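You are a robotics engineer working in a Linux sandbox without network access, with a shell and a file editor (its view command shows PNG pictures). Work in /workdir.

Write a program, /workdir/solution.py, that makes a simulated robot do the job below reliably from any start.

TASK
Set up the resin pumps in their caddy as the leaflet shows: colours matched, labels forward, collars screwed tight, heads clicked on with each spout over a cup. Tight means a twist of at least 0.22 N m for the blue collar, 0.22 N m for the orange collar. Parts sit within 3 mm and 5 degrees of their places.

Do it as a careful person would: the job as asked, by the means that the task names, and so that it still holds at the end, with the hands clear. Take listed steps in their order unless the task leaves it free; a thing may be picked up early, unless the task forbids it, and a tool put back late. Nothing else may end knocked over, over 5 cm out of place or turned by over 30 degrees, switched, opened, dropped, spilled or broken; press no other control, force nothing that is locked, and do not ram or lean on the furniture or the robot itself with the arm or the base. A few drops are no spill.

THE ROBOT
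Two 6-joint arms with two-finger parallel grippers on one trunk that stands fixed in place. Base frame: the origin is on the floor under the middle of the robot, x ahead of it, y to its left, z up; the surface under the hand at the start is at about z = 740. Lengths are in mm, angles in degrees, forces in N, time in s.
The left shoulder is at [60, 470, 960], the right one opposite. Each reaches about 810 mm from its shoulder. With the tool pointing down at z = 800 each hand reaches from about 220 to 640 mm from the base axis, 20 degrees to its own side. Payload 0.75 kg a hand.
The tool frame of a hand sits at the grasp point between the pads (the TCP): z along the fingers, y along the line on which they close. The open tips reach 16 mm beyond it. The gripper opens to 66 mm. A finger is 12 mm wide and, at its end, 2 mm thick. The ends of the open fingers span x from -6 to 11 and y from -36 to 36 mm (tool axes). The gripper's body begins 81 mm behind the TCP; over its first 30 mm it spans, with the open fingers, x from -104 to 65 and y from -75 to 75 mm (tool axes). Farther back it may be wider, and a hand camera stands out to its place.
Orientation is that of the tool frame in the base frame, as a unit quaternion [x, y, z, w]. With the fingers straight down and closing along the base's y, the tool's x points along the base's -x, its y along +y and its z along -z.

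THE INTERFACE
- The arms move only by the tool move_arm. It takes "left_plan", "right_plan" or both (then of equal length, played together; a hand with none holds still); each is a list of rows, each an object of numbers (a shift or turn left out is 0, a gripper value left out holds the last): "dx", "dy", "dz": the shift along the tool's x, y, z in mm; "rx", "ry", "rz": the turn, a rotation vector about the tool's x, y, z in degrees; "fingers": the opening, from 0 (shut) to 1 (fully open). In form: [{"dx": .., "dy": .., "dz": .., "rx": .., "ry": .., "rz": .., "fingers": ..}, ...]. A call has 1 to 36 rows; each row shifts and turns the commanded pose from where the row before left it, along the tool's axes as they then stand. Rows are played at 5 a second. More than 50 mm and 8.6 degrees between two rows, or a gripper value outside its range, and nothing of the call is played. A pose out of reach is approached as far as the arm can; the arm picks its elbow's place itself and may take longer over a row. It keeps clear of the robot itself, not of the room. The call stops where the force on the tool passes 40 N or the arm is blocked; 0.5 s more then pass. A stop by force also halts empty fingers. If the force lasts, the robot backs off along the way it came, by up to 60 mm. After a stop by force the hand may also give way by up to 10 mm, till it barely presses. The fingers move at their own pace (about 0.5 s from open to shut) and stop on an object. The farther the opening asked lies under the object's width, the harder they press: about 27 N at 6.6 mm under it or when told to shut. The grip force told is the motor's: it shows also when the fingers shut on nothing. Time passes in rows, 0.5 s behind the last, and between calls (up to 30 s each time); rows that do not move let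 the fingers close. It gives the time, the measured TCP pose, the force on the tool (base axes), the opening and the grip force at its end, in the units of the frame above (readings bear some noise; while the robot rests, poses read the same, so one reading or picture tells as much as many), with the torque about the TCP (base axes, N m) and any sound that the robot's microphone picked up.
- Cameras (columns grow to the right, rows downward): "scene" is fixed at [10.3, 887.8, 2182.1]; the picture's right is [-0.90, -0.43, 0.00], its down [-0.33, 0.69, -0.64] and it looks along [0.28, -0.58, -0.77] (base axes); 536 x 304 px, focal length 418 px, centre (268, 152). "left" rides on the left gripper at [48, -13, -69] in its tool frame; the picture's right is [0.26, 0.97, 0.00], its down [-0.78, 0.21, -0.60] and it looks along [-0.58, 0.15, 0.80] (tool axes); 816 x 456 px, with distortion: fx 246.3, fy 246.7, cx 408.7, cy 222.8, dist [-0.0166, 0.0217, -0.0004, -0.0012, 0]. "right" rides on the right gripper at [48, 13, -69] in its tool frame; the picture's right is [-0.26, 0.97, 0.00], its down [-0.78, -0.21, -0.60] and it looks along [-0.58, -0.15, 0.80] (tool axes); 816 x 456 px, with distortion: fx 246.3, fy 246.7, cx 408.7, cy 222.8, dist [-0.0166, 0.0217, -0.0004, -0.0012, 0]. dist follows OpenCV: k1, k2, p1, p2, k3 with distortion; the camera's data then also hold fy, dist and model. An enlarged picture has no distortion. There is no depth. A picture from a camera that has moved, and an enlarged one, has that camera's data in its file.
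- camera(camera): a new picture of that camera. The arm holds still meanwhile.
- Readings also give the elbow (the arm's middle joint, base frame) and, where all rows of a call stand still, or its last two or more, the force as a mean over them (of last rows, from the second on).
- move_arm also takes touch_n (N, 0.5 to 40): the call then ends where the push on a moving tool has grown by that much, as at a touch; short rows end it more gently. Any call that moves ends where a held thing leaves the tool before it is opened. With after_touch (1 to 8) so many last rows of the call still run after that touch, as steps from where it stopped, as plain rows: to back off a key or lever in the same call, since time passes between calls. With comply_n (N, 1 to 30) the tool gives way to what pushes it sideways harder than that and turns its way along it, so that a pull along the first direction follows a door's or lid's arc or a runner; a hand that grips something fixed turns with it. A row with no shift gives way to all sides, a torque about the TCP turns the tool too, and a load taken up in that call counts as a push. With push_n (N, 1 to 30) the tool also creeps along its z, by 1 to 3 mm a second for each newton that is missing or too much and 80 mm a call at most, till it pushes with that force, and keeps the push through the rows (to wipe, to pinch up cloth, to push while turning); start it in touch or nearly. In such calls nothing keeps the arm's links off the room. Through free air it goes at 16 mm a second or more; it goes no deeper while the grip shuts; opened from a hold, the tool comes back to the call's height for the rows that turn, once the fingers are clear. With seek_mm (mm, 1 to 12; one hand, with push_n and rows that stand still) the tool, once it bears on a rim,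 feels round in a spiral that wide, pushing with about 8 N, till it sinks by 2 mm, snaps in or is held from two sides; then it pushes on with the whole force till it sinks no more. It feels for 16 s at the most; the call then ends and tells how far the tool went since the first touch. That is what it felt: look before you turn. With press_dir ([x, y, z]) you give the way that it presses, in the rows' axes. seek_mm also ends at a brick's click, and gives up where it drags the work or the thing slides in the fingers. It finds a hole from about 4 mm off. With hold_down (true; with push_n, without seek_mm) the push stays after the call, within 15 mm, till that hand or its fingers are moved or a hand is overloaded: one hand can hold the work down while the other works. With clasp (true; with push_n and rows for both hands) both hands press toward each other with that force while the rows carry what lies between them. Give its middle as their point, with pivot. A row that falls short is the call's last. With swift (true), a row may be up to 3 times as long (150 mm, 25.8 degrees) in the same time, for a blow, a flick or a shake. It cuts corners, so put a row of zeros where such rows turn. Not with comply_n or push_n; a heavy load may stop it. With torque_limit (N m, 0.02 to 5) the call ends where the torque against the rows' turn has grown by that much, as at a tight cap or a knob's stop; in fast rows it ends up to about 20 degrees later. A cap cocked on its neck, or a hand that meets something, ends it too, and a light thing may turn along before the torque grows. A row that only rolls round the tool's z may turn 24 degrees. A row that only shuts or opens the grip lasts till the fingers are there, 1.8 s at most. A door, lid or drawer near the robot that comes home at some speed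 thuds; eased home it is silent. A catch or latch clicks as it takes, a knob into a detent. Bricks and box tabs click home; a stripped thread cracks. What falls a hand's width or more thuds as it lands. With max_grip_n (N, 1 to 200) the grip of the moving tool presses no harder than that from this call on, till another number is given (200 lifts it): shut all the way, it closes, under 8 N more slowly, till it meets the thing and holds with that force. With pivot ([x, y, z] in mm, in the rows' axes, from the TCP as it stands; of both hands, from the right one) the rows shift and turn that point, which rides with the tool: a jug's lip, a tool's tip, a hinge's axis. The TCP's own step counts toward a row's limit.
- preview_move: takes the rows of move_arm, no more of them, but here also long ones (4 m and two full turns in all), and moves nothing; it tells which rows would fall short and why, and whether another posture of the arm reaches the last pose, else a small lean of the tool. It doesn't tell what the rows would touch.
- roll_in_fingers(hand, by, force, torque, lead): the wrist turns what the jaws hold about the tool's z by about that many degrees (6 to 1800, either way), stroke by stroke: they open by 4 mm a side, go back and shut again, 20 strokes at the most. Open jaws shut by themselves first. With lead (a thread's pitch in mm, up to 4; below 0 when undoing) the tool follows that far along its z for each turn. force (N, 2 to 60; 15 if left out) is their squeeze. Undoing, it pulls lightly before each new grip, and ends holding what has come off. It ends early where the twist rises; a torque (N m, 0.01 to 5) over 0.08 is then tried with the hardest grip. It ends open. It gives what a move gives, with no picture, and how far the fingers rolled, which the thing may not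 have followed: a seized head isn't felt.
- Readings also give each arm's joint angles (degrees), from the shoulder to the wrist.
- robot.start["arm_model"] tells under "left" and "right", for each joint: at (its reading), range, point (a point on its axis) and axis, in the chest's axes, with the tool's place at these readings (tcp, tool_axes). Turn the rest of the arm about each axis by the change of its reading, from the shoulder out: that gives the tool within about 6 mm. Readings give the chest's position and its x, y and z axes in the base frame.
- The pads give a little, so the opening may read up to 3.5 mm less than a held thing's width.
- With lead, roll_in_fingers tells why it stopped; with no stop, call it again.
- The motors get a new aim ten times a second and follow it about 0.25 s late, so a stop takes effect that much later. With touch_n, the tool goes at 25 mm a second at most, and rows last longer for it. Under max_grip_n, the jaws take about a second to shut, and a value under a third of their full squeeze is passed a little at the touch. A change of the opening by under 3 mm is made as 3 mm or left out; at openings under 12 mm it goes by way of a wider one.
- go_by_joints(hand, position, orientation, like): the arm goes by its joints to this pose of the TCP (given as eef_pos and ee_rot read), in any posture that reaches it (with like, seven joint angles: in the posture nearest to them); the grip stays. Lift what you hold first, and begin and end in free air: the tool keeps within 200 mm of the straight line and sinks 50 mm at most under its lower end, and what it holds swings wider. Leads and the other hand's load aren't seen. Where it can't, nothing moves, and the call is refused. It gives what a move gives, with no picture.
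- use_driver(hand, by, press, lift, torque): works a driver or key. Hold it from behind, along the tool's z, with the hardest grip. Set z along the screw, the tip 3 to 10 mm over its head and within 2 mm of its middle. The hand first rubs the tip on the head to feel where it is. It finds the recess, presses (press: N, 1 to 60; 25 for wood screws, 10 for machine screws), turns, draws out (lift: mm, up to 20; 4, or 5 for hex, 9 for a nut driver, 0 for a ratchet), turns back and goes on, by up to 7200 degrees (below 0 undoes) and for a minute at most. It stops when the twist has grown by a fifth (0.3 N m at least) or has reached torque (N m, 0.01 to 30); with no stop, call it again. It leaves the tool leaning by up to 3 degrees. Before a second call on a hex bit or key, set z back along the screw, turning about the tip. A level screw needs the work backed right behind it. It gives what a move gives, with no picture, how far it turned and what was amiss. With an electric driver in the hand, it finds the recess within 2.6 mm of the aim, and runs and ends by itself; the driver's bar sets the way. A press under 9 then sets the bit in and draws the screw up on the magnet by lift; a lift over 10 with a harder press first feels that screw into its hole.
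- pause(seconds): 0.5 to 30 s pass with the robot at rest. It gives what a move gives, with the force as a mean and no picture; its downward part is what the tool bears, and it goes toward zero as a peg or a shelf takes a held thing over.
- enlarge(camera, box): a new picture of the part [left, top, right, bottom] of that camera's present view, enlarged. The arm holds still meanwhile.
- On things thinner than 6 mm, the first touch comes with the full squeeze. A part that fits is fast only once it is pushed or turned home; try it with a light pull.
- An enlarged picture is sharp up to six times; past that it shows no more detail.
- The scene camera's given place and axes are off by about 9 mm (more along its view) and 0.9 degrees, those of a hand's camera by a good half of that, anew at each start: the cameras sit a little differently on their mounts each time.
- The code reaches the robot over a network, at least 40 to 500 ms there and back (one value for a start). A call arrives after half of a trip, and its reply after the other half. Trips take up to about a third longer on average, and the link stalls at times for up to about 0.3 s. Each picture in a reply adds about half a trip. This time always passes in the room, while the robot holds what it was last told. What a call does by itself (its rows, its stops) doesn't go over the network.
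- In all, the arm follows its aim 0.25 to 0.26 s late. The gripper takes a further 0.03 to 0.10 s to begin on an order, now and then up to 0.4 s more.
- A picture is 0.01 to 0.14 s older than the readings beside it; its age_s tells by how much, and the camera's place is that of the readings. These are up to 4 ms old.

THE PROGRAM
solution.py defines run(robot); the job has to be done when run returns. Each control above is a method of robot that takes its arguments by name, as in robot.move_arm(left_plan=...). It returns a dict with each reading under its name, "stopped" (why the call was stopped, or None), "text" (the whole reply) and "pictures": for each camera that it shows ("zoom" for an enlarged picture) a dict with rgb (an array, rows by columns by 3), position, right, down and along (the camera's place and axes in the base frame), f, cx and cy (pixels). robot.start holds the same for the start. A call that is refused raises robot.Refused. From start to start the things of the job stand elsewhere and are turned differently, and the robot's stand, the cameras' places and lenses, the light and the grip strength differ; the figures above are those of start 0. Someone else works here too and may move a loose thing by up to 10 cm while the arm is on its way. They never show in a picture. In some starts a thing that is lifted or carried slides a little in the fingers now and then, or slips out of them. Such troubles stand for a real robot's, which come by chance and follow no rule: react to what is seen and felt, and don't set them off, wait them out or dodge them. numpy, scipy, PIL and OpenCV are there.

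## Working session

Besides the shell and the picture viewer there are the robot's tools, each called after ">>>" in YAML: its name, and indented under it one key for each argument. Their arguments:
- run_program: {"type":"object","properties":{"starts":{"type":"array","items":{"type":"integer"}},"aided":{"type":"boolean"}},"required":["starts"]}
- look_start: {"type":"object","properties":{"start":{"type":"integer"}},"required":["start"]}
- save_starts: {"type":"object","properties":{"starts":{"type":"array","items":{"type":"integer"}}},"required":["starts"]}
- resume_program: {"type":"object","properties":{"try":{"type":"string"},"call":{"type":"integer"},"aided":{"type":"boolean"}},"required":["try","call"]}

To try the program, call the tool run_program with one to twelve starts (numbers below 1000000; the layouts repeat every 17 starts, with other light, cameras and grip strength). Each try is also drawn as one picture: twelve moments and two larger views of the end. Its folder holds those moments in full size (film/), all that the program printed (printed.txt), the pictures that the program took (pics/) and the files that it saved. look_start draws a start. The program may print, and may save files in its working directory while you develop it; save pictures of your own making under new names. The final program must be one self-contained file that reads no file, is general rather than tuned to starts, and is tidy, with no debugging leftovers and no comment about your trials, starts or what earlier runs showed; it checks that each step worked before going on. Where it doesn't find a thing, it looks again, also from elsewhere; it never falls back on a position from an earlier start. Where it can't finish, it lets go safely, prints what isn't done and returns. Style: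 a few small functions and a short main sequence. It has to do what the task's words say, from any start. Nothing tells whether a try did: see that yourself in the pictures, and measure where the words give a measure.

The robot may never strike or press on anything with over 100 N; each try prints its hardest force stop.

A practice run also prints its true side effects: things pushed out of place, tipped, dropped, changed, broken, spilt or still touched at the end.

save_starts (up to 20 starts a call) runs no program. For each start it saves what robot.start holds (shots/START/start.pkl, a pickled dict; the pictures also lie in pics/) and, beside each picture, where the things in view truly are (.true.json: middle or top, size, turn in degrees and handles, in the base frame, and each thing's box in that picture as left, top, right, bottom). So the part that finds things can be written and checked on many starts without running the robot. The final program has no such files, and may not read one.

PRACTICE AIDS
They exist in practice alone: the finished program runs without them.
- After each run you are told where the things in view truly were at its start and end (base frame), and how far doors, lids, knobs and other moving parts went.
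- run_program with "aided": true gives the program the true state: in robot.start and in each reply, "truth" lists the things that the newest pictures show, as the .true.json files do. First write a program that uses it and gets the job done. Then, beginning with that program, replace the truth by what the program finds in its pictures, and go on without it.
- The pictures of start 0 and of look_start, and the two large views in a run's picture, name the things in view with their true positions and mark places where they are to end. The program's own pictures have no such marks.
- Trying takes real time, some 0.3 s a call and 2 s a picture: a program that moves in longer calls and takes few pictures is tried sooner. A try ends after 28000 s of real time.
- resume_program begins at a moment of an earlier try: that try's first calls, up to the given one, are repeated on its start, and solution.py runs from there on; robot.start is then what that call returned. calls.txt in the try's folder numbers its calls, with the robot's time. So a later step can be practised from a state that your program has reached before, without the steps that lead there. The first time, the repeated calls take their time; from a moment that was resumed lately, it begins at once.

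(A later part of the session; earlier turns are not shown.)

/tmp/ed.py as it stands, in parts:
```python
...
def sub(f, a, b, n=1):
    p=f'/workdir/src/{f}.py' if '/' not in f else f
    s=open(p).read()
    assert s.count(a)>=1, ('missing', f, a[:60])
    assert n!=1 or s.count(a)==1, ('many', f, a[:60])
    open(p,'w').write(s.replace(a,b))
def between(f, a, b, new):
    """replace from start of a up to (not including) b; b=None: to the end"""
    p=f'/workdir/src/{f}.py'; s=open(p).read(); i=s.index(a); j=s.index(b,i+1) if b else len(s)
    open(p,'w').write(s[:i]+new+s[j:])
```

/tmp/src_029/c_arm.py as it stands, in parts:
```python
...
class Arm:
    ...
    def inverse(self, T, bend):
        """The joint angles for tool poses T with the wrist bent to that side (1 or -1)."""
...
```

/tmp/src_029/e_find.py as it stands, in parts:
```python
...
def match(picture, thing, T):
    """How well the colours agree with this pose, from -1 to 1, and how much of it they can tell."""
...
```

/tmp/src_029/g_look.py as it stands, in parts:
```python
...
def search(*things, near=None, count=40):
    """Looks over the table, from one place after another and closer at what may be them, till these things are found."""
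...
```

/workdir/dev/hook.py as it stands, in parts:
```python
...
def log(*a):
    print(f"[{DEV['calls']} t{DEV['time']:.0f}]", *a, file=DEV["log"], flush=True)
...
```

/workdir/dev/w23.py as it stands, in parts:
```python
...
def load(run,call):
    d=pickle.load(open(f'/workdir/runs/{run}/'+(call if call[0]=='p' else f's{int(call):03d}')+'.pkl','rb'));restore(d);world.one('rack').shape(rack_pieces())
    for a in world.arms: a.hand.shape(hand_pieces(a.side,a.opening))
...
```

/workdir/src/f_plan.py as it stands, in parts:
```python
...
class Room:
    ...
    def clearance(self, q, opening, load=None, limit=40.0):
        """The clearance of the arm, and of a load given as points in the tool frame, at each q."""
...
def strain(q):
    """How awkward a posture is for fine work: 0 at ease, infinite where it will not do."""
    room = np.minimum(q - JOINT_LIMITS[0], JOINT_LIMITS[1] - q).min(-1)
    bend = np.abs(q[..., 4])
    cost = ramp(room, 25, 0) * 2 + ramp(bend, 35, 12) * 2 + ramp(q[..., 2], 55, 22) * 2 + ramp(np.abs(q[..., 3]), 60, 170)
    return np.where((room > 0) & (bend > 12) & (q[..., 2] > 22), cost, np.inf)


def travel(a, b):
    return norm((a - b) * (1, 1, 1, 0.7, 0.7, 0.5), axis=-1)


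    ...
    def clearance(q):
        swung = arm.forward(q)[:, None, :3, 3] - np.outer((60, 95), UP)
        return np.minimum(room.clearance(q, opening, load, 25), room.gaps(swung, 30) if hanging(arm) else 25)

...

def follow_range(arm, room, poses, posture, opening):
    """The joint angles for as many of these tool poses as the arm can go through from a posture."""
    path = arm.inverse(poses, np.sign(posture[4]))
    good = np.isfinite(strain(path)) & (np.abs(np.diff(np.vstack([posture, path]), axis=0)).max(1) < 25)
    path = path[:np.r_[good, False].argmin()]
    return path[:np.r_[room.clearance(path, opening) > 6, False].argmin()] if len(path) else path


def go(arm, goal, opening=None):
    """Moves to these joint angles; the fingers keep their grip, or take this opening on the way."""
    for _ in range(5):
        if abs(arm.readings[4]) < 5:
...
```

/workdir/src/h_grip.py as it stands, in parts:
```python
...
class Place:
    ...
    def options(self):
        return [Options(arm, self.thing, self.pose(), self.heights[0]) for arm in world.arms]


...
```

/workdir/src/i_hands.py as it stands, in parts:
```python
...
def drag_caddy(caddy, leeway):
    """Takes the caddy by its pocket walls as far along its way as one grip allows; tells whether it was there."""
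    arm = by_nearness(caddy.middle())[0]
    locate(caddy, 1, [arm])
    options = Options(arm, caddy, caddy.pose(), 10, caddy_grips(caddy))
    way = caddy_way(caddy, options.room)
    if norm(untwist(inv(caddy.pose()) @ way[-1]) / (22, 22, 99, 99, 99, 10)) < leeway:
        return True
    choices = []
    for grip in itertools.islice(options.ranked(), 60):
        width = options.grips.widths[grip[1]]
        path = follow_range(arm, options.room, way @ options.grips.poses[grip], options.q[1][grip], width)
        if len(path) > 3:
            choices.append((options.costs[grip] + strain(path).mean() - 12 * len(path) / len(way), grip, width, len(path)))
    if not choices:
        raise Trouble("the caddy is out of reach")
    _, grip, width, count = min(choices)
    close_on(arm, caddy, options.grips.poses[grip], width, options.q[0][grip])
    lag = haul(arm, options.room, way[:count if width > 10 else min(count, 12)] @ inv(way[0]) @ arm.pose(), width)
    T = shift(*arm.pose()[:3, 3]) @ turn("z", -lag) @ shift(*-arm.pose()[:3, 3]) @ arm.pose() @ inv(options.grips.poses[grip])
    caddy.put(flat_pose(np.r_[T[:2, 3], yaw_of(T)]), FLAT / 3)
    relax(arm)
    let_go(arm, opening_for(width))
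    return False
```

View /workdir/runs/033_start46/film.png

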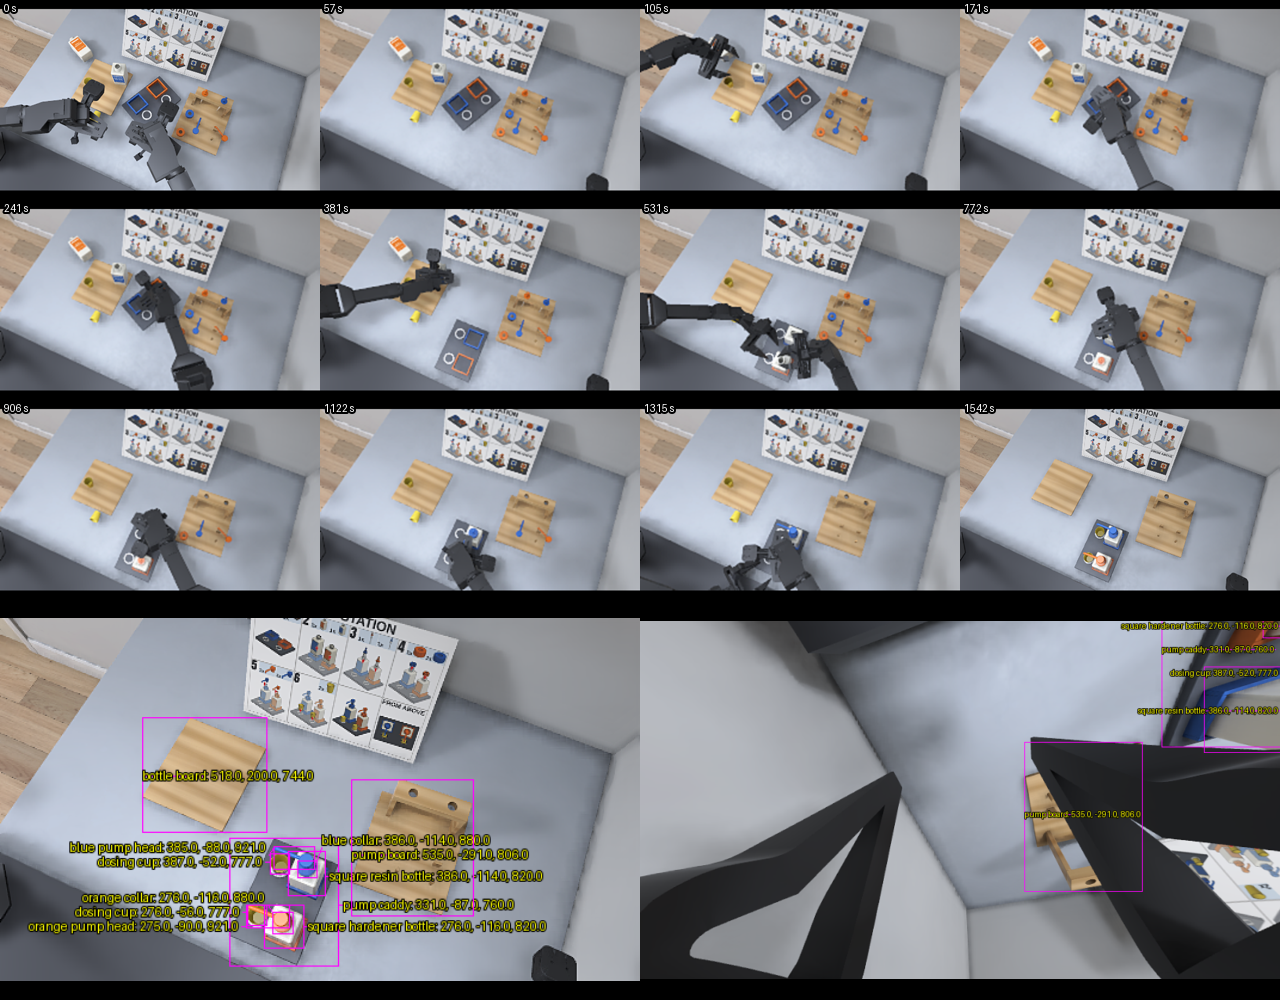

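```bash
cd /workdir; W=170 dev/lg 033_start46 150 200 | grep -v "PIC\|settle\|fine" | grep -v "fused.*\(board\|leaflet\|bottle\|cup\|head\|collar\|pump\)" | grep -v "\] \(board\|leaflet\|bottle\|cup\|blue\|orange\)" | head -70; cat > dev/w34.py <<'E'
from w23 import *
calls,st=pickle.load(open('/workdir/runs/033_start46/calls.pkl','rb'))
for k in (78,79,89,100): print(k,calls[k][0],calls[k][2]['right_joint angles'])
E
cd dev; python3 w34.py; sed -n 100,257p ../src/c_arm.py
```

```text
[150] right 6 [533.2, -28.8, 801.8] F [14.2, 11.2, -3.1] w 66.0 
[150] !! bring_caddy the caddy does not come within reach
[150] 
[150] >> recover
[150] >> bring_caddy
[150] >> drag_caddy caddy 1.0
[150] >> locate caddy 1 
[151] right 15 [484.7, -80.4, 937.6] F [5.4, 5.3, -1.2] w 66.0 
[152] caddy q 0.86 seen 0.93 chi 0 [3.1 8.5 -0. ] tilt 0/0 yaw -25/-26
[153] right 15 [538.2, -30.5, 811.6] F [-13.1, -10.8, 1.9] w 66.0 
[154] caddy q 0.94 seen 0.28 chi 0 [3.3 8.8 -0. ] tilt 0/0 yaw -25/-26
[155] right 5 [540.7, -20.7, 789.9] F [-13.8, -11.6, 1.5] w 66.0 
[156] caddy q 0.94 seen 0.27 chi 1 [3.4 8.7 -0. ] tilt 0/0 yaw -25/-26
[157] right 5 [547.1, -11.1, 770.9] F [-13.6, -11.2, 2.6] w 66.0 
[158] right 2 {'max_grip_n': 200} [547.0, -11.0, 770.9] F [-12.8, -10.6, 2.8] w 52.4 
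[159] right 16 [505.3, -48.9, 776.1] F [18.7, 8.5, -2.7] w 56.7 
[160] right 29 [423.8, -52.4, 789.9] F [-1.0, -13.9, 4.5] w 61.7 
[161] right 25 [341.4, -120.5, 790.7] F [12.0, 4.8, 3.4] w 66.0 
[162] right 5 [339.7, -121.5, 791.0] F [9.6, -1.5, 16.2] w 66.0 
[163] right 6 {'comply_n': 1} [338.8, -124.0, 790.8] F [4.8, 0.4, 3.0] w 62.6 
[163] >> let_go right 66.0
[164] right 2 [337.7, -124.5, 790.4] F [4.5, -1.7, 3.4] w 66.0 
[165] right 6 [330.7, -103.2, 819.4] F [-7.8, -13.1, 1.0] w 66.0 
[165] >> drag_caddy caddy 1.1333333333333333
[165] >> locate caddy 1 
[166] right 7 [342.1, -62.5, 946.9] F [5.1, 9.7, 0.1] w 66.0 
[167] caddy q 0.94 seen 0.94 chi 4 [3.7 5.6 -0. ] tilt 0/0 yaw -178/-179
[167] >> locate rack 1
[168] right 9 [499.5, -247.5, 1015.8] F [9.7, 7.1, 1.9] w 66.0 
[169] rack q 0.96 seen 0.69 chi 5 [7.9 8.8 -0.1] tilt 0/0 yaw -86/-87
[169] >> locate orange head 1
[170] right 8 [510.6, -361.4, 844.0] F [0.2, 0.4, 1.8] w 66.0 
[171] << refit 1
[171] >> locate blue head 1
[172] right 5 [498.7, -267.0, 865.2] F [-5.7, -3.9, 1.2] w 66.0 
[173] << refit 0
[175] >> locate blue collar 1
[176] right 6 [525.4, -231.9, 824.7] F [-1.2, -1.5, 1.9] w 66.0 
[177] << refit 0
[179] >> locate orange collar 1
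[180] right 5 [441.2, -220.4, 832.3] F [6.6, 5.2, -3.5] w 66.0 
[181] << refit 0
[183] >> locate bottle 1
[184] right 13 [257.3, -487.2, 1002.1] F [5.3, 1.0, 1.1] w 66.0 
[185] left 13 [562.7, 193.0, 921.0] F [-10.8, 5.1, 0.1] w 66.0 
[186] >> locate cup 1
[187] left 8 [414.7, 179.0, 825.5] F [-8.4, 4.5, 2.6] w 66.0 
[188] >> locate cup 1
[189] left 8 [514.1, 294.0, 837.8] F [11.8, -2.0, -3.1] w 66.0 
[190] >> locate bottle 1
[191] left 7 [612.6, 444.8, 879.2] F [4.3, 0.1, -3.9] w 66.0 
[192] >> install bottle
[192] >> locate bottle 1
[193] left 9 [563.9, 193.9, 923.4] F [0.0, 0.6, -5.0] w 66.0 
[194] SITS blue bottle [318.2 -9. 0.2 106.9]
[194] >> plan_transfer blue bottle 8
[194] << plan 3.7 left w56.0 h90 lean40 at[0. 0. 80.] None [391.2 -107.7 756. ] cpu 1.1
[194] >> pick_up blue bottle 
[195] left 16 [554.4, 133.6, 854.8] F [-5.5, 6.8, 1.7] w 66.0 
[196] left 4 [550.6, 133.9, 854.0] F [7.3, -8.0, -4.1] w 66.0 
[198] left 6 [565.4, 137.5, 843.3] F [-8.3, 6.4, 1.9] w 66.0 
[200] left 5 [579.4, 140.3, 822.1] F [-9.6, 8.6, 2.8] w 66.0 
78 move_arm [40.1, 66.7, 0.0, 37.6, 14.1, 52.8, -36.3]
79 move_arm [40.1, 66.7, 0.0, 37.6, 14.1, 52.8, -36.3]
89 move_arm [40.1, 66.5, 0.0, 38.2, 14.1, 52.1, -36.5]
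100 move_arm [40.1, 66.1, 0.0, 39.2, 14.3, 51.2, -36.7]
            self.let_wander(norm(angles - self.readings))
        self.readings, self.to_joints = angles, self.error_map(angles)
        self.force, self.torque = np.array(reply[self.name + "_force"]), np.array(reply[self.name + "_ft_torque"])
        if abs(reply[self.name + "_gripper_width"] - self.opening) > 0.3:
            self.opening = reply[self.name + "_gripper_width"]
            self.hand.shape(hand_pieces(self.side, self.opening))
        T = shift(*reply[self.name + "_eef_pos"])
        T[:3, :3] = Rotation.from_quat(reply[self.name + "_ee_rot"]).as_matrix()
        self.note_pose(T)

    def note_pose(self, T):
        self.leftover, self.true_pose = inv(self.forward(self.readings)) @ T, None

    def let_wander(self, travel):
        keep, P = np.exp(-travel / 90), world.covariance
        rows = np.arange(6, 12) + self.block.start
        P[rows, :] *= keep
        P[:, rows] *= keep
        P[rows, rows] += (1 - keep ** 2) * np.square(self.WANDER)
        self.errors[6:12] *= keep

    def friction(self):
        """How far the aim must lead each joint to move it; the shoulder needs more the more it bears."""
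        load = self.to_joints[1, 12] * (1.2 if self.held and self.held.kind == "bottle" else 1)
        return self.play * (1, 0.25 + 0.85 * load, 1, 1, 1, 1)

    def learn_play(self, lead, moved, short):
        """After a move: how far the aim now leads each joint, and how much lead a joint needs to turn back."""
        turned = (lead * self.lead < -self.friction() ** 2 / 2) & (norm(moved) < 15)
        self.play = self.play + 0.15 * turned * np.clip(short * np.sign(lead), -0.4, 0.4)
        self.play = np.clip(self.play, 0.6 * JOINT_PLAY, 1.6 * JOINT_PLAY)
        self.lead = np.clip(np.where(np.abs(moved) > 0.15, 2 * lead, lead + short), -self.friction(), self.friction())

    def other(self):
        return next(arm for arm in world.arms if arm is not self)


def command(name, **arguments):
    """Calls a control of the robot and takes in its readings."""
    try:
        reply = getattr(world.robot, name)(**arguments)
    except world.robot.Refused as refusal:
        raise Trouble(f"{name} was refused: {refusal}") from None
    for arm in world.arms:
        arm.note(reply)
    world.snaps += "snap" in str(reply.get("heard"))
    return reply


def rows_through(poses, mm, degrees):
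    """Rows for move_arm that lead along the poses in steps no longer than given."""
    steps = np.array([untwist(inv(A) @ B) for A, B in zip(poses, poses[1:])])
    time = np.r_[0, np.cumsum(np.maximum(norm(steps[:, :3], axis=1) / mm, norm(steps[:, 3:], axis=1) / degrees) + 1e-6)]
    marks = np.interp(np.linspace(0, time[-1], int(time[-1]) + 2), time, np.arange(len(poses)))
    stops = [poses[k] @ twist(steps[k] * (mark - k)) for mark in marks for k in [min(int(mark), len(steps) - 1)]]
    return [dict(zip(("dx", "dy", "dz", "rx", "ry", "rz"), untwist(inv(A) @ B).tolist()))
            for A, B in zip(stops, stops[1:])]


def play(arm, aims, mm, degrees, opening=None, **options):
    """Takes the arm's aim through these joint angles, counted from the first; gives why it stopped, if it did."""
    rows = rows_through(arm.forward(np.array(aims)), mm, degrees) + [{}] * 2
    if opening is not None:
        rows[0]["fingers"] = float(np.clip(opening / FULL_OPENING, 0, 1))
    for first in range(0, len(rows), 36):
        reply = command("move_arm", **{arm.name + "_plan": rows[first:first + 36]}, **options)
        if reply["stopped"] or FELL_SHORT in reply["text"]:
            arm.lead = np.zeros(6)
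            return reply["stopped"] or FELL_SHORT


def follow(arm, path, mm=35, degrees=8, **options):
    """Moves through these joint angles, leading each joint by its play; gives why it stopped."""
    start, readings, lead = arm.joints(), arm.readings, arm.lead
    aims, reached = [readings + lead], start
    for q in path:
        moves = np.abs(q - reached) > arm.play / 4
        lead, reached = np.where(moves, np.sign(q - reached) * arm.friction(), lead), np.where(moves, q, reached)
        aims.append(reached - start + readings + lead - (arm.error_map(q) - arm.to_joints) @ arm.errors)
    stopped = play(arm, aims, mm, degrees, **options)
    if not stopped:
        arm.learn_play(lead, arm.readings - readings, aims[-1] - lead - arm.readings)
    return stopped


def strain_by(arm, change):
    """Changes the aim of each joint by so much, so that a tool that is held up presses more or less."""
    return play(arm, [arm.readings, arm.readings + change], 5, 2)


def bend_wrist(arm, side):
    """Bends a wrist that has stalled straight, to this side if the robot can follow that."""
    for bend, roll in itertools.product((14 * side, -14 * side), (0, 8, -8, 20, -20, 45, -45)):
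        aims = [arm.readings, arm.readings + (0, 0, 0, roll, bend - arm.readings[4], -roll)]
        rows = rows_through(arm.forward(np.array(aims)), 35, 8)
        if "short" not in world.robot.preview_move(**{arm.name + "_plan": rows})["text"]:
            return play(arm, aims, 35, 8)


def straight_path(arm, start, goal):
    """The joint angles that take the tool straight from joint angles start to pose goal."""
    T = arm.forward(start)
    way = untwist(inv(T) @ goal)
    count = int(norm(way[:3]) / 5 + norm(way[3:]) / 3) + 1
    path = arm.inverse(np.array([T @ twist(way * (k + 1) / count) for k in range(count)]), np.sign(start[4]))
    smooth = np.abs(np.diff(np.vstack([start, path]), axis=0)).max() < 30
    if not (smooth and np.all((path > JOINT_LIMITS[0] - 3) & (path < JOINT_LIMITS[1] + 3))):
        raise Trouble(f"the {arm.name} arm cannot go straight there")
    return path


def slide(arm, goal, mm=15, **options):
    """Moves the tool straight to a pose; gives why it stopped on the way, if it did."""
    return follow(arm, straight_path(arm, arm.joints(), goal @ inv(arm.leftover)), mm, 6, **options)


def settle(arm, goal, tolerance, point=(0, 0, 0), tries=6, blocked=np.inf):
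    """Corrects the pose till this point of the tool is where goal puts it; gives the distance that is left."""
    for done in range(tries + 1):
        miss = norm(carry(arm.pose(), point) - carry(goal, point))
        there = miss < tolerance and norm(untwist(inv(goal) @ arm.pose())[3:]) < max(tolerance, 1.5)
        if there or done == tries or done > 1 and miss > blocked:
            return miss
        if slide(arm, goal, 10):
            raise Trouble(f"the {arm.name} hand ran into something")


def fine_step(arm, point, move, rotation=(0, 0, 0), weights=(4, 4, 4), sinking=False):
    """Joint angles that move a point of the tool a little by the wrist alone, or by the sinking shoulder too.

    Waist and elbow stay as they are, since they start with a jerk.
    """
    slopes, weights = arm.screws(carry(arm.pose(), point)[0]), np.r_[weights, 1, 1, 1]
    used, step = [1, 3, 4, 5] if sinking else [3, 4, 5], np.zeros(6)
    step[used] = np.linalg.lstsq(weights[:, None] * slopes[:, used], weights * np.r_[move, rotation], None)[0]
    step[1] = max(step[1], 0)
    return arm.joints() + step


def centre(arm, goal):
    """Brings the tool's axis through the origin of goal, by the wrist alone."""
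    for _ in range(3):
        miss = goal[:3, 3] - arm.pose()[:3, 3]
        if norm(miss @ arm.pose()[:3, :2]) > 1.2:
            follow(arm, [fine_step(arm, (0, 0, 0), 0.8 * miss)])


def relax(arm):
    """Gives way to whatever the hand pushes against."""
    command("move_arm", **{arm.name + "_plan": [{}] * 6}, comply_n=1)
    arm.lead = np.zeros(6)


def set_fingers(arm, opening, **options):
    rows = [{"fingers": float(np.clip(opening / FULL_OPENING, 0, 1))}, {}]
    command("move_arm", **{arm.name + "_plan": rows}, **options)
```

```bash
cd /workdir/dev; python3 - <<'E'
from ed import *
between('f_plan.py','def follow_range(','def go(','''def follow_range(arm, room, poses, posture, opening):
    """The joint angles for as many of these tool poses as the arm can go through from a posture."""
    path = arm.inverse(poses, np.sign(posture[4]))
    path = path[:np.r_[np.abs(np.diff(np.vstack([posture, path]), axis=0)).max(1) < 25, False].argmin()]
    if not len(path):
        return path
    good = np.isfinite(strain(path)) & (room.clearance(path, opening) > 6) | (travel(path, posture) < 4)
    return path[:np.r_[good, False].argmin()]


''')
sub('i_hands.py','''    _, grip, width, count = min(choices)
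''','''    _, grip, width, count = min(choices)
    options.grips.costs[grip] += 1
''')
E
cat ed.py; grep -n "def follow_range" -A12 ../src/f_plan.py; cd ..; for s in 35 36 37 38; do echo "== $s"; dev/ls_ 033_start$s | sed 's/SITS //g' | cut -c1-700; done
```

```text
import sys
def sub(f, a, b, n=1):
    p=f'/workdir/src/{f}.py' if '/' not in f else f
    s=open(p).read()
    assert s.count(a)>=1, ('missing', f, a[:60])
    assert n!=1 or s.count(a)==1, ('many', f, a[:60])
    open(p,'w').write(s.replace(a,b))
def between(f, a, b, new):
    """replace from start of a up to (not including) b; b=None: to the end"""
    p=f'/workdir/src/{f}.py'; s=open(p).read(); i=s.index(a); j=s.index(b,i+1) if b else len(s)
    open(p,'w').write(s[:i]+new+s[j:])
136:def follow_range(arm, room, poses, posture, opening):
137-    """The joint angles for as many of these tool poses as the arm can go through from a posture."""
138-    path = arm.inverse(poses, np.sign(posture[4]))
139-    good = np.isfinite(strain(path)) & (np.abs(np.diff(np.vstack([posture, path]), axis=0)).max(1) < 25)
140-    path = path[:np.r_[good, False].argmin()]
141-    return path[:np.r_[room.clearance(path, opening) > 6, False].argmin()] if len(path) else path
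142-
143-
144-def go(arm, goal, opening=None):
145-    """Moves to these joint angles; the fingers keep their grip, or take this opening on the way."""
146-    for _ in range(5):
147-        if abs(arm.readings[4]) < 5:
148-            bend_wrist(arm, np.sign(goal[4]))
== 35
[4] scan 15 [74] refit 1 [76] drag_caddy caddy 1.0 [94] drag_caddy caddy 1.1333333333333333 [112] drag_caddy caddy 1.2666666666666666 
[133] install bottle [135] orange bottle [345. -10. 0.4 -145.7] [135] plan 2.3 left w27.4 h315 lean-20 at[2.4 -2.4 128.4] None [266.6 -100.9 756. ] [153] vague orange bottle [-0.3 0.1 0. ] [177] ease 1.1 [183] orange bottle [0.4 -0.4 0.4 -0.1] 
[183] install bottle [186] blue bottle [337.8 10.8 89.9 84.7] [186] plan 10.7 left w56.0 h90 lean140 at[-0. -6.4 47.3] w27.4 h120 lean-70 at[0. 0. 119.] [375.7 -97.6 756. ] [197] hand_over left 27.4 [212] refit 1 [215] vague blue bottle [-0.3 -0. 0. ] [237] ease 0.1 [242] blue bottle [0.4 0.1 0.2 -0.3] 
[242] install blue pump blue [244] blue pump [358.8 -11.1 0.3 0. ] [244] plan 0.6 right w8.0 h0 lean-50 at[0. 0. 27.] None [376.8 -97.9 883.9] [260] vague blue pump [-0.2 1.2 0. ] [285] ease 0.8 [290] blue pump [2.1 -1.4 0.3 0. ] 
[290] install orange pump orange [292] orange pump [366.3 -8.8 0.5 0. ] [292] plan 0.6 right w8.0 h225 lean-50 at[0. 0. 27.] None [266.9 -102.2 883.5] [305] vague orange pump [0.2 1.5 0. ] [308] vague orange pump [-1. -0.4 0. ] [331] ease 0.6 [336] orange pump [2.1 -1.4 0.3 0. ] 
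[336] install blue collar blue [338] blue collar [331.2 -129.5 0.2 0. ] [338] plan 5.8 right w35.7 h0 lean20 at[-3.4 0. 19.4] None [376.7 -98. 879.9] [352] vague blue collar [-0. 0.3 0. ] [369] wiggle right  [372] ease 3.5 [377] blue collar [1.5 0.8 0.5 0. ] 
[377] tighten blue collar [426] screwed True 1.1541701581798645 0.4328177647456121 
[426] install orange collar orange [428] orange collar [249.8 -129.1 0.4 0. ] [428] plan 3.1 right w35.7 h90 lean0 at[-0. -0. 20.] None [265.8 -101.4 880.1] [442] vague orange collar [-0.5 0.4 0. ] [459] wiggle right  [464] ease 0.4 [469] orange collar [1.1 1. 0.8 0. ] 
[469] tighten orange collar [510] screwed True 0.8023714763002783 0.9847364330608351 
[510] install blue head blue [512] blue head [290. -162.1 15.3 102.5] [512] plan 0.5 right w26.0 h165 lean-30 at[0. 0. 19.] None [375.8 -98.3 908.1] [525] vague blue head [0.1 0.4 0. ] [541] ease 1.7 [546] blue head [0.8 1.9 5.7 -1.4] [546] aim_spout blue head [550] spout -1.3169270690995658 [550] click_on blue head [560] ease 3.4 [561] move_arm right 8 {} [385.3, -89.1, 948.6] F [-4.8, -3.4, 20.5] w 15.4 heard: snap [563] aim_spout blue head [567] spout 0.5206341985704508 
[567] install orange head orange [569] orange head [422.2 -144.4 179.7 -108.6] [569] plan 8.0 right w17.0 h75 lean140 at[-1.7 -6.2 -5.7] w26.0 h345 lean-50 at[3.7 -1. 22.2] [265.7 -102.1 908.3] [581] hand_over right 26.0 [602] vague orange head [0.1 0.4 0. ] [618] ease 2.0 [624] orange head [1.2 2.6 4.3 -2.4] [624] aim_spout orange head [628] spout -2.0432582876868977 [628] click_on orange head [639] ease 2.6 [640] move_arm right 7 {} [276.0, -90.2, 948.7] F [1.9, 1.1, 20.7] w 15.1 heard: snap [642] aim_spout orange head [646] spout -2.207931424432546 [662] spout -0.06600946611292348 
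[662] install blue cup blue [665] blue cup [132.6 -4.4 81.7 0. ] [665] plan 3.3 left w35.0 h345 lean60 at[-4.2 1.1 33.5] None [374. -36.4 756. ] [681] vague blue cup [-0.1 0.2 0. ] [699] ease -2.4 [705] blue cup [1.9 -0.4 0.3 0. ] 
[705] install orange cup orange [708] orange cup [323.3 -9.4 0.4 0. ] [708] plan 1.2 left w35.0 h285 lean50 at[-1. 3.7 34.2] None [263.9 -40.1 755.9] [721] vague orange cup [0. 0.4 0. ] [734] wiggle left  [737] ease 2.9 [743] orange cup [1.3 -0.1 0.3 0. ] [743] aim_spout blue head [747] spout 0.26892940720713276 [747] aim_spout orange head [751] spout -0.966970674508433 
[751] install blue cup blue [753] blue cup [1.9 -0.4 0.2 0. ] 
[753] install orange cup orange [755] orange cup [1.4 -0.3 0.3 0. ] [756] real 956 
== 36
[4] scan 15 [59] refit 0 [65] refit 1 [67] drag_caddy caddy 1.0 [87] drag_caddy caddy 1.1333333333333333 
[94] !! bring_caddy the caddy is not where it was [94] recover [94] drag_caddy caddy 1.0 [111] drag_caddy caddy 1.1333333333333333 [129] drag_caddy caddy 1.2666666666666666 
[150] install bottle [154] orange bottle [477.7 -8.9 0.1 69.9] [154] plan 1.4 left w27.4 h165 lean-70 at[0. 0. 119.] None [271.5 -104.2 756. ] [168] vague orange bottle [-0.2 0.1 0. ] [190] ease -0.3 [197] orange bottle [0.5 -0.1 0.5 0.2] 
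[197] install bottle [204] blue bottle [365. -9.9 0.4 -3.6] [204] plan 4.1 left w27.4 h240 lean40 at[3.2 5.6 126.7] None [383.6 -106.9 755.9] [220] vague blue bottle [-0.2 0.6 0. ] [237] wiggle left  [245] ease 0.3 [251] blue bottle [0.7 -0.4 0.2 -0.7] 
[251] install blue pump blue [253] blue pump [383.1 -12. 0.2 0. ] [253] plan 0.6 right w8.0 h330 lean-50 at[0. 0. 27.] None [383.3 -106.7 883.7] [266] vague blue pump [-0.2 1.2 0. ] [290] ease 0.2 [295] blue pump [1.7 -1.1 0.3 -0. ] 
[295] install orange pump orange [297] orange pump [425. -15.9 0.7 -0. ] [297] plan 0.6 right w8.0 h240 lean-50 at[0. 0. 27.] None [272. -104.9 883.8] [311] vague orange pump [-0.9 -0.8 0. ] [334] ease 0.7 [339] orange pump [1.7 0.4 0.4 0. ] 
[339] install blue collar blue [342] blue collar [424.5 -131.9 0.4 0. ] [342] plan 4.1 right w35.7 h180 lean-40 at[-3.2 0. 13.8] None [382.5 -105.4 879.7] [355] vague blue collar [-0.1 0.5 0. ] [371] wiggle right  [374] ease 4.0 [379] blue collar [1.3 1.6 0.6 0. ] 
[379] tighten blue collar [429] screwed True 1.7715116942918723 0.42850957531150524 
[429] install orange collar orange [431] orange collar [239.5 -132.5 20.8 0. ] [431] plan 2.4 right w35.7 h0 lean-20 at[1.7 0. 14.7] None [271.9 -104.1 880. ] [448] vague orange collar [-0.5 -0.2 0. ] [453] refit 1 [467] ease 0.6 [472] orange collar [1.3 1. 1.6 -0. ] 
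[472] tighten orange collar [514] screwed True 0.4805099971888023 0.7888482311930577 
[514] install blue head blue [516] blue head [275.4 -160.1 9.4 57.2] [516] plan 1.3 right w26.0 h0 lean10 at[-0.9 0. 23.9] None [383.5 -107. 907.5] [529] vague blue head [0.1 0.4 0. ] [544] ease 1.6 [549] blue head [0.3 2. 1.5 -2.4] [549] aim_spout blue head [553] spout -2.31577386960956 [567] spout -0.04654561729708035 [567] click_on blue head [577] ease 3.5 [578] move_arm right 8 {} [386.5, -94.6, 949.5] F [2.0, 2.0, 25.6] w 14.6 heard: snap [580] aim_spout blue head [584] spout 0.13981240357978864 
[584] install orange head orange [586] orange head [409.3 -159.5 8.7 -71.8] [586] plan 1.9 right w26.0 h345 lean20 at[-1.7 0.4 23.7] None [272.5 -105.3 908.3] [602] vague orange head [-0. 0.3 0. ] [618] ease 1.2 [623] orange head [0.6 2.7 5.4 -1.5] [623] aim_spout orange head [627] spout -0.9530848908524527 [627] click_on orange head [638] ease 1.2 [639] move_arm right 7 {} [274.7, -90.2, 949.4] F [-1.2, -2.9, 18.7] w 14.6 heard: snap [641] aim_spout orange head [645] spout -1.1627029695533717 
[645] install blue cup blue [648] blue cup [121.1 -11.8 0.2 0. ] [648] plan 2.4 left w35.0 h0 lean50 at[-3.8 0. 34.2] None [383.5 -44.9 756. ] [663] vague blue cup [-0.1 0.3 0. ] [676] wiggle left  [679] ease 5.8 
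[680] !! install the blue cup cannot be set down as it is held [680] recover [694] ease -3.2 
[696] install blue cup blue [698] blue cup [170.5 -17.6 3.2 0. ] [698] plan 1.6 left w35.0 h15 lean50 at[-3.7 -1. 34.2] None [383.3 -44.5 755.9] [711] vague blue cup [-0.1 0.3 0. ] [727] ease -2.8 [733] blue cup [1.4 -0.1 0.8 0. ] 
[733] install orange cup orange [736] orange cup [287.2 -10.8 0.4 -0. ] [736] plan 1.4 left w35.0 h270 lean50 at[0. 3.8 34.2] None [273.2 -43.1 755.9] [751] vague orange cup [0. 0.4 0. ] [769] ease -1.7 [775] refit 1 [775] orange cup [7.6 2.5 22.5 0. ] [775] plan 6.5 left w35.0 h270 lean70 at[0. 9.4 34.4] None [273.2 -42.5 755.8] [791] vague orange cup [0.1 0.3 0. ] [809] ease -2.3 [815] orange cup [0.6 -0.3 0.3 0. ] [815] aim_spout blue head [819] spout 0.0012894441603429972 [819] aim_spout orange head [823] spout -1.6558867590863644 
[823] install blue cup blue [825] blue cup [1.5 -0.4 0.6 0. ] 
[825] install orange cup orange [827] orange cup [0.5 -0.3 0.2 0. ] [828] real 983 
== 37
[4] scan 15 [54] refit 1 [61] refit 0 [69] drag_caddy caddy 1.0 [86] drag_caddy caddy 1.1333333333333333 
[107] install bottle [111] blue bottle [306.5 -8. 0.3 -100.5] [111] plan 3.0 left w27.4 h240 lean40 at[3.2 5.6 126.7] None [384.2 -102.3 756. ] [125] vague blue bottle [-0.3 0.5 0. ] [140] wiggle left  [149] ease 1.7 [155] blue bottle [0.7 -0.8 0.3 -0.4] 
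[155] install bottle [166] plan 3.6 left w27.4 h75 lean-70 at[0. 0. 119.] None [330. 70. 740.] [191] ease 0.4 [203] plan 3.2 left w27.4 h60 lean-70 at[0. 0. 119.] None [260. 220. 740.] [226] ease -0.0 [236] orange bottle [335.3 -15. 0.5 157.7] [236] plan 2.1 left w27.4 h255 lean-40 at[-1.7 -6.2 126.7] None [275.5 -116.5 755.9] [250] vague orange bottle [-0.1 0.3 0. ] [273] ease 0.7 [279] orange bottle [0.8 -0.3 0.2 0.1] 
[279] install blue pump blue [281] blue pump [351.1 -9.1 0.3 0. ] [281] plan 0.6 right w8.0 h330 lean-50 at[0. 0. 27.] None [388. -103.2 883. ] [295] vague blue pump [0.3 1.4 0. ] [298] vague blue pump [-0.8 0.7 0. ] [323] ease 0.6 [328] blue pump [1.4 -0.7 0.7 -0. ] 
[328] install orange pump orange [330] orange pump [370.5 -10.1 0.1 0. ] [330] plan 0.6 right w8.0 h225 lean-50 at[0. 0. 27.] None [276.9 -116.9 883.9] [343] refit 0 [343] vague orange pump [-8.1 -2.5 0. ] [346] refit 1 [346] vague orange pump [-1.8 1.5 0. ] [348] refit 0 [349] vague orange pump [-0.7 -0.5 0. ] [352] refit 0 [355] refit 0 [374] ease 0.9 [379] orange pump [2.2 -1.8 0.3 0. ] 
[379] install blue collar blue [381] blue collar [345.4 -130.1 19.7 -0. ] [381] plan 1.7 right w35.7 h225 lean-20 at[-1.2 -1.2 14.7] None [385.6 -103. 879.3] [396] vague blue collar [-0.6 0.2 0. ] [414] ease 0.1 [419] blue collar [1.3 1.1 0.5 0. ] 
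[419] tighten blue collar [462] screwed True 1.6546865928008412 0.38381815926607626 
[462] install orange collar orange [464] orange collar [285.8 -131.1 0.1 0. ] [464] plan 3.7 right w35.7 h165 lean-40 at[-6.2 1.7 17.7] None [275.9 -116.1 880.1] [479] vague orange collar [-0.4 -0.4 0. ] [497] ease 0.1 [502] orange collar [2.3 0.7 1.1 0. ] 
[502] tighten orange collar [554] screwed True 0.25616418813917896 1.0327793108440153 
[554] install blue head blue [556] blue head [301.9 -135.4 178.9 -78. ] [556] plan 9.7 right w17.0 h285 lean-170 at[0.4 -1.7 -7.8] w26.0 h195 lean40 at[3.1 0.8 22.8] [385.1 -103.2 907.4] [566] hand_over right 26.0 [584] vague blue head [-0.1 0.3 0. ] [602] ease 2.4 [608] blue head [1.5 1.4 1.1 -7.5] [608] aim_spout blue head [612] spout -7.625020936063434 [627] spout 0.49426292183152387 [627] click_on blue head [639] ease 3.7 [640] move_arm right 8 {} [383.8, -105.1, 947.7] F [-4.9, -5.7, 21.1] w 14.9 heard: snap [642] aim_spout blue head [646] spout -0.054938772928797834 
[646] install orange head orange [648] refit 0 [651] refit 0 [654] refit 0 [656] orange head [360.5 -150.6 85.1 -60.3] [656] plan 6.0 right w17.0 h255 lean80 at[2.5 9.5 3.7] None [275.6 -116.9 908.4] [658] refit 1 [670] vague orange head [-0.4 -0.1 0. ] [687] ease 0.8 [692] orange head [0.4 0.3 4.1 0.2] [692] aim_spout orange head [696] spout -0.19741276662088758 [696] click_on orange head [707] ease 2.2 [708] move_arm right 7 {} [273.5, -117.3, 947.3] F [-2.0, -3.1, 22.0] w 14.6 heard: snap [710] aim_spout orange head [714] spout -0.5101113793346581 
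[714] install blue cup blue [717] blue cup [139.5 -9.6 2.7 0. ] [717] plan 1.9 left w35.0 h270 lean50 at[0. 3.8 34.2] None [378.8 -42.2 755.8] [731] vague blue cup [-0.1 0.2 0. ] [747] ease -2.8 [753] blue cup [1.6 -0.9 0.3 0. ] 
[753] install orange cup orange [756] orange cup [277.9 -3.1 82.6 0. ] [756] plan 4.8 left w35.0 h345 lean60 at[-8.4 2.2 36. ] None [268.9 -55.1 755.8] [770] vague orange cup [0.1 0.3 0. ] [786] ease -4.9 [792] orange cup [0.9 -0.8 0.4 0. ] [792] aim_spout blue head [796] spout 0.005260960544427161 [796] aim_spout orange head [800] spout -0.7563441454260306 
[800] install blue cup blue [802] blue cup [1.4 -1.2 0.1 0. ] 
[802] install orange cup orange [804] orange cup [0.8 -0.7 0.5 0. ] [805] real 936 
== 38
[4] scan 15 [65] drag_caddy caddy 1.0 [80] drag_caddy caddy 1.1333333333333333 [97] drag_caddy caddy 1.2666666666666666 [109] refit 0 
[120] install bottle [124] orange bottle [399.6 -8.5 0.4 163.1] [124] plan 2.2 left w27.4 h60 lean40 at[-3.2 -5.6 126.7] None [286.3 -89.9 756. ] [139] vague orange bottle [0.1 0.7 0. ] [159] wiggle left  [161] ease 7.5 [165] refit 1 [168] vague orange bottle [-0.5 0.5 0. ] [192] ease 1.0 [198] orange bottle [1.4 -0.2 0.3 -0.3] 
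[198] install bottle [203] blue bottle [285.7 -7.7 0.5 -62.5] [203] plan 4.1 left w27.4 h240 lean40 at[3.2 5.6 126.7] None [396. -82.3 755.9] [212] refit 0 [217] vague blue bottle [-0.3 0.5 0. ] [239] ease 1.1 [245] blue bottle [1.5 -0.8 0.3 -0.5] 
[245] install blue pump blue [247] blue pump [342.2 -11.5 0.3 -0. ] [247] plan 0.6 right w8.0 h330 lean-50 at[0. 0. 27.] None [395.7 -81.3 883.4] [261] vague blue pump [-0.1 0.6 0. ] [284] ease 0.9 [289] blue pump [2.4 -0.5 0.4 -0. ] 
[289] install orange pump orange [291] orange pump [374.4 -11.7 0.2 0. ] [291] plan 0.6 right w8.0 h240 lean-50 at[0. 0. 27.] None [285.6 -89.9 883.6] [305] vague orange pump [-0.2 1.4 0. ] [308] vague orange pump [-0.7 -0.6 0. ] [335] ease 0.6 [340] orange pump [1.6 -0.9 0.3 0. ] 
[340] install blue collar blue [342] blue collar [206.7 -130.2 0.2 0. ] [342] plan 4.3 right w35.7 h180 lean-30 at[-5. 0. 18.7] None [395.6 -81.3 879.3] [355] vague blue collar [0.1 0.6 0. ] [372] ease 0.3 [377] blue collar [0.5 1.1 0.3 -0. ] 
[377] tighten blue collar [417] screwed True 1.4272538247834756 0.3355459594776507 
[417] install orange collar orange [419] orange collar [205.5 -131.1 22.8 -0. ] [419] plan 2.3 right w35.7 h180 lean-20 at[-1.7 0. 14.7] None [285.6 -89.9 879.8] [432] vague orange collar [0.1 0.6 0. ] [452] ease -0.9 [457] orange collar [0.3 0.8 0.5 0. ] 
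[457] tighten orange collar [500] screwed True 1.4374391628547993 0.42488474868910825 
[500] install blue head blue [502] blue head [230.3 -160.8 8.6 -89.6] [502] plan 1.2 right w26.0 h345 lean10 at[-0.8 0.2 23.9] None [394.2 -81.1 907.5] [515] vague blue head [0.2 0.3 0. ] [531] ease 2.1 [536] blue head [0.5 1.8 1.2 -1. ] [536] aim_spout blue head [540] spout -0.6389172209898524 [540] click_on blue head [553] ease 4.3 [554] move_arm right 8 {} [392.2, -87.2, 950.7] F [4.9, 5.2, 22.6] w 15.2 heard: snap [556] aim_spout blue head [560] spout -0.3537490396137457 
[560] install orange head orange [562] orange head [346.5 -152.7 1.5 -89.2] [562] plan 0.0 right w26.0 h315 lean-10 at[0. 0. 19.] None [286.1 -90.3 908.2] [578] vague orange head [0.1 0.4 0. ] [597] ease 1.1 [602] orange head [1.1 2.8 6.1 0.1] [602] aim_spout orange head [606] spout 0.33628757759368527 [606] click_on orange head [617] ease 2.6 [618] move_arm right 7 {} [280.0, -97.2, 950.3] F [0.6, 0.5, 25.4] w 15.2 heard: snap [620] aim_spout orange head [624] spout -0.9781583254289716 
[624] install blue cup blue [627] blue cup [164.2 -9.9 0.4 0. ] [627] plan 1.5 left w35.0 h330 lean60 at[-3.7 2.2 33.5] None [389.5 -20.2 756.2] [641] vague blue cup [-0.1 0.2 0. ] [659] ease -2.0 [665] blue cup [0.9 0.5 0.2 0. ] 
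[665] install orange cup orange [668] orange cup [342.8 -10.7 2. 0. ] [668] plan 1.0 left w35.0 h255 lean50 at[1. 3.7 34.2] None [280.4 -28.8 755.8] [682] refit 1 [682] vague orange cup [0.3 0.4 0. ] [697] ease -3.0 [703] orange cup [1. 0.5 0.7 0. ] [703] aim_spout blue head [707] spout -0.27004122994991325 [707] aim_spout orange head [711] spout -1.310114965156734 
[711] install blue cup blue [713] blue cup [0.9 0.5 0.1 0. ] 
[713] install orange cup orange [715] orange cup [1.3 0.6 0.5 0. ] [716] real 937 Traceback (most recent call last):
  File "<stdin>", line 2, in <module>
  File "/workdir/dev/ed.py", line 10, in between
    p=f'/workdir/src/{f}.py'; s=open(p).read(); i=s.index(a); j=s.index(b,i+1) if b else len(s)
                                ~~~~^^^
FileNotFoundError: [Errno 2] No such file or directory: '/workdir/src/f_plan.py.py'
```

```bash
cd /workdir/dev; python3 - <<'E'
from ed import *
between('f_plan','def follow_range(','def go(','''def follow_range(arm, room, poses, posture, opening):
    """The joint angles for as many of these tool poses as the arm can go through from a posture."""
    path = arm.inverse(poses, np.sign(posture[4]))
    path = path[:np.r_[np.abs(np.diff(np.vstack([posture, path]), axis=0)).max(1) < 25, False].argmin()]
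    if not len(path):
        return path
    good = np.isfinite(strain(path)) & (room.clearance(path, opening) > 6) | (travel(path, posture) < 4)
    return path[:np.r_[good, False].argmin()]


''')
sub('i_hands','''    _, grip, width, count = min(choices)
''','''    _, grip, width, count = min(choices)
    options.grips.costs[grip] += 1
''')
E
cat > brief <<'E'
#!/usr/bin/env python3
"""one line per try: only what was out of the ordinary"""
import sys,glob,re
for d in sorted(glob.glob(f'/workdir/runs/{sys.argv[1]}*')):
    out=[];cur=None;plans=0;eases=0;drags=0
    try: L=open(d+'/log.txt').read().split('\n')
    except FileNotFoundError: continue
    for l in L:
        m=re.match(r'\[(\d+) t\d+\] (.*)',l)
        if not m: 
            if l.startswith('Traceback'): out.append('TRACEBACK')
            continue
        n,s=m.groups()
        if s.startswith('>> install'): plans=0
        if s.startswith('>> drag_caddy'): drags+=1
        if s.startswith('>> plan_transfer'): cur=s[17:]
        if s.startswith('<< plan'):
            plans+=1
            if plans>1 or 'none' in s: out.append(f'[{n}] replan {cur}')
        if s.startswith('>> set_down'): eases=0
        if s.startswith('>> click_on'): eases=-9
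        if s.startswith('<< ease_down'):
            eases+=1
            if eases>1: out.append(f'[{n}] again {cur}')
        if s.startswith('!!') and (not out or s.split(' ',2)[2] not in out[-1]): out.append(f'[{n}] {s}')
        if s.startswith('>> draw_out'): out.append(f'[{n}] {s}')
        if 'passed its limit' in s or 'blocked' in s: out.append(f'[{n}] STOP '+(re.search(r'at \d+ N',s) or [s[-60:]])[0])
        if 'heard' in s and 'heard: snap' not in s: out.append(f'[{n}] '+s[s.index('heard'):][:40])
        if 'left the' in s or 'slipped' in s and not s.startswith('!!'): out.append(f'[{n}] LEFT')
        if s.startswith('real'): out.append(f'calls {n} drags {drags-1}')
    print(d.split('/')[-1],'; '.join(out))
E
chmod +x brief; ./brief 033
```

```text
033_start35 [91] STOP  arm was blocked; the commanded pose is now the measured one; calls 756 drags 2
033_start36 [94] !! drag_caddy the caddy is not where it was; [108] LEFT; [680] !! set_down the blue cup cannot be set down as it is held; [775] replan orange cup  8; calls 828 drags 4
033_start37 [203] replan bottle  8; [236] replan orange bottle  8; calls 805 drags 1
033_start38 [77] STOP  arm was blocked; the commanded pose is now the measured one; [192] again orange bottle  8; calls 716 drags 2
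033_start41 [101] STOP at 44 N; [215] replan blue bottle  8; [357] replan blue collar  8; [357] replan blue collar  0; [731] !! pick_up the orange cup is not where it was; calls 785 drags 1
033_start43 calls 738 drags 2
033_start44 [85] STOP  arm was blocked; the commanded pose is now the measured one; [331] replan blue collar  8; [331] replan blue collar  0; [331] replan blue collar  -4; [331] >> draw_out blue collar; [346] again blue collar  -4; [360] heard: thud; [363] replan blue collar  8; [633] heard: pop; [820] replan orange cup  8; calls 873 drags 2
033_start45 [96] STOP at 43 N; calls 720 drags 1
033_start46 [150] !! bring_caddy the caddy does not come within reach; calls 779 drags 8
033_start47 [145] replan blue bottle  8; calls 751 drags 1
033_start49 [77] STOP  arm was blocked; the commanded pose is now the measured one; [324] replan blue collar  8; [324] replan blue collar  0; [324] replan blue collar  -4; [324] >> draw_out blue collar; [339] again blue collar  -4; [347] replan blue collar  8; calls 751 drags 2
033_start50 calls 756 drags 1
```

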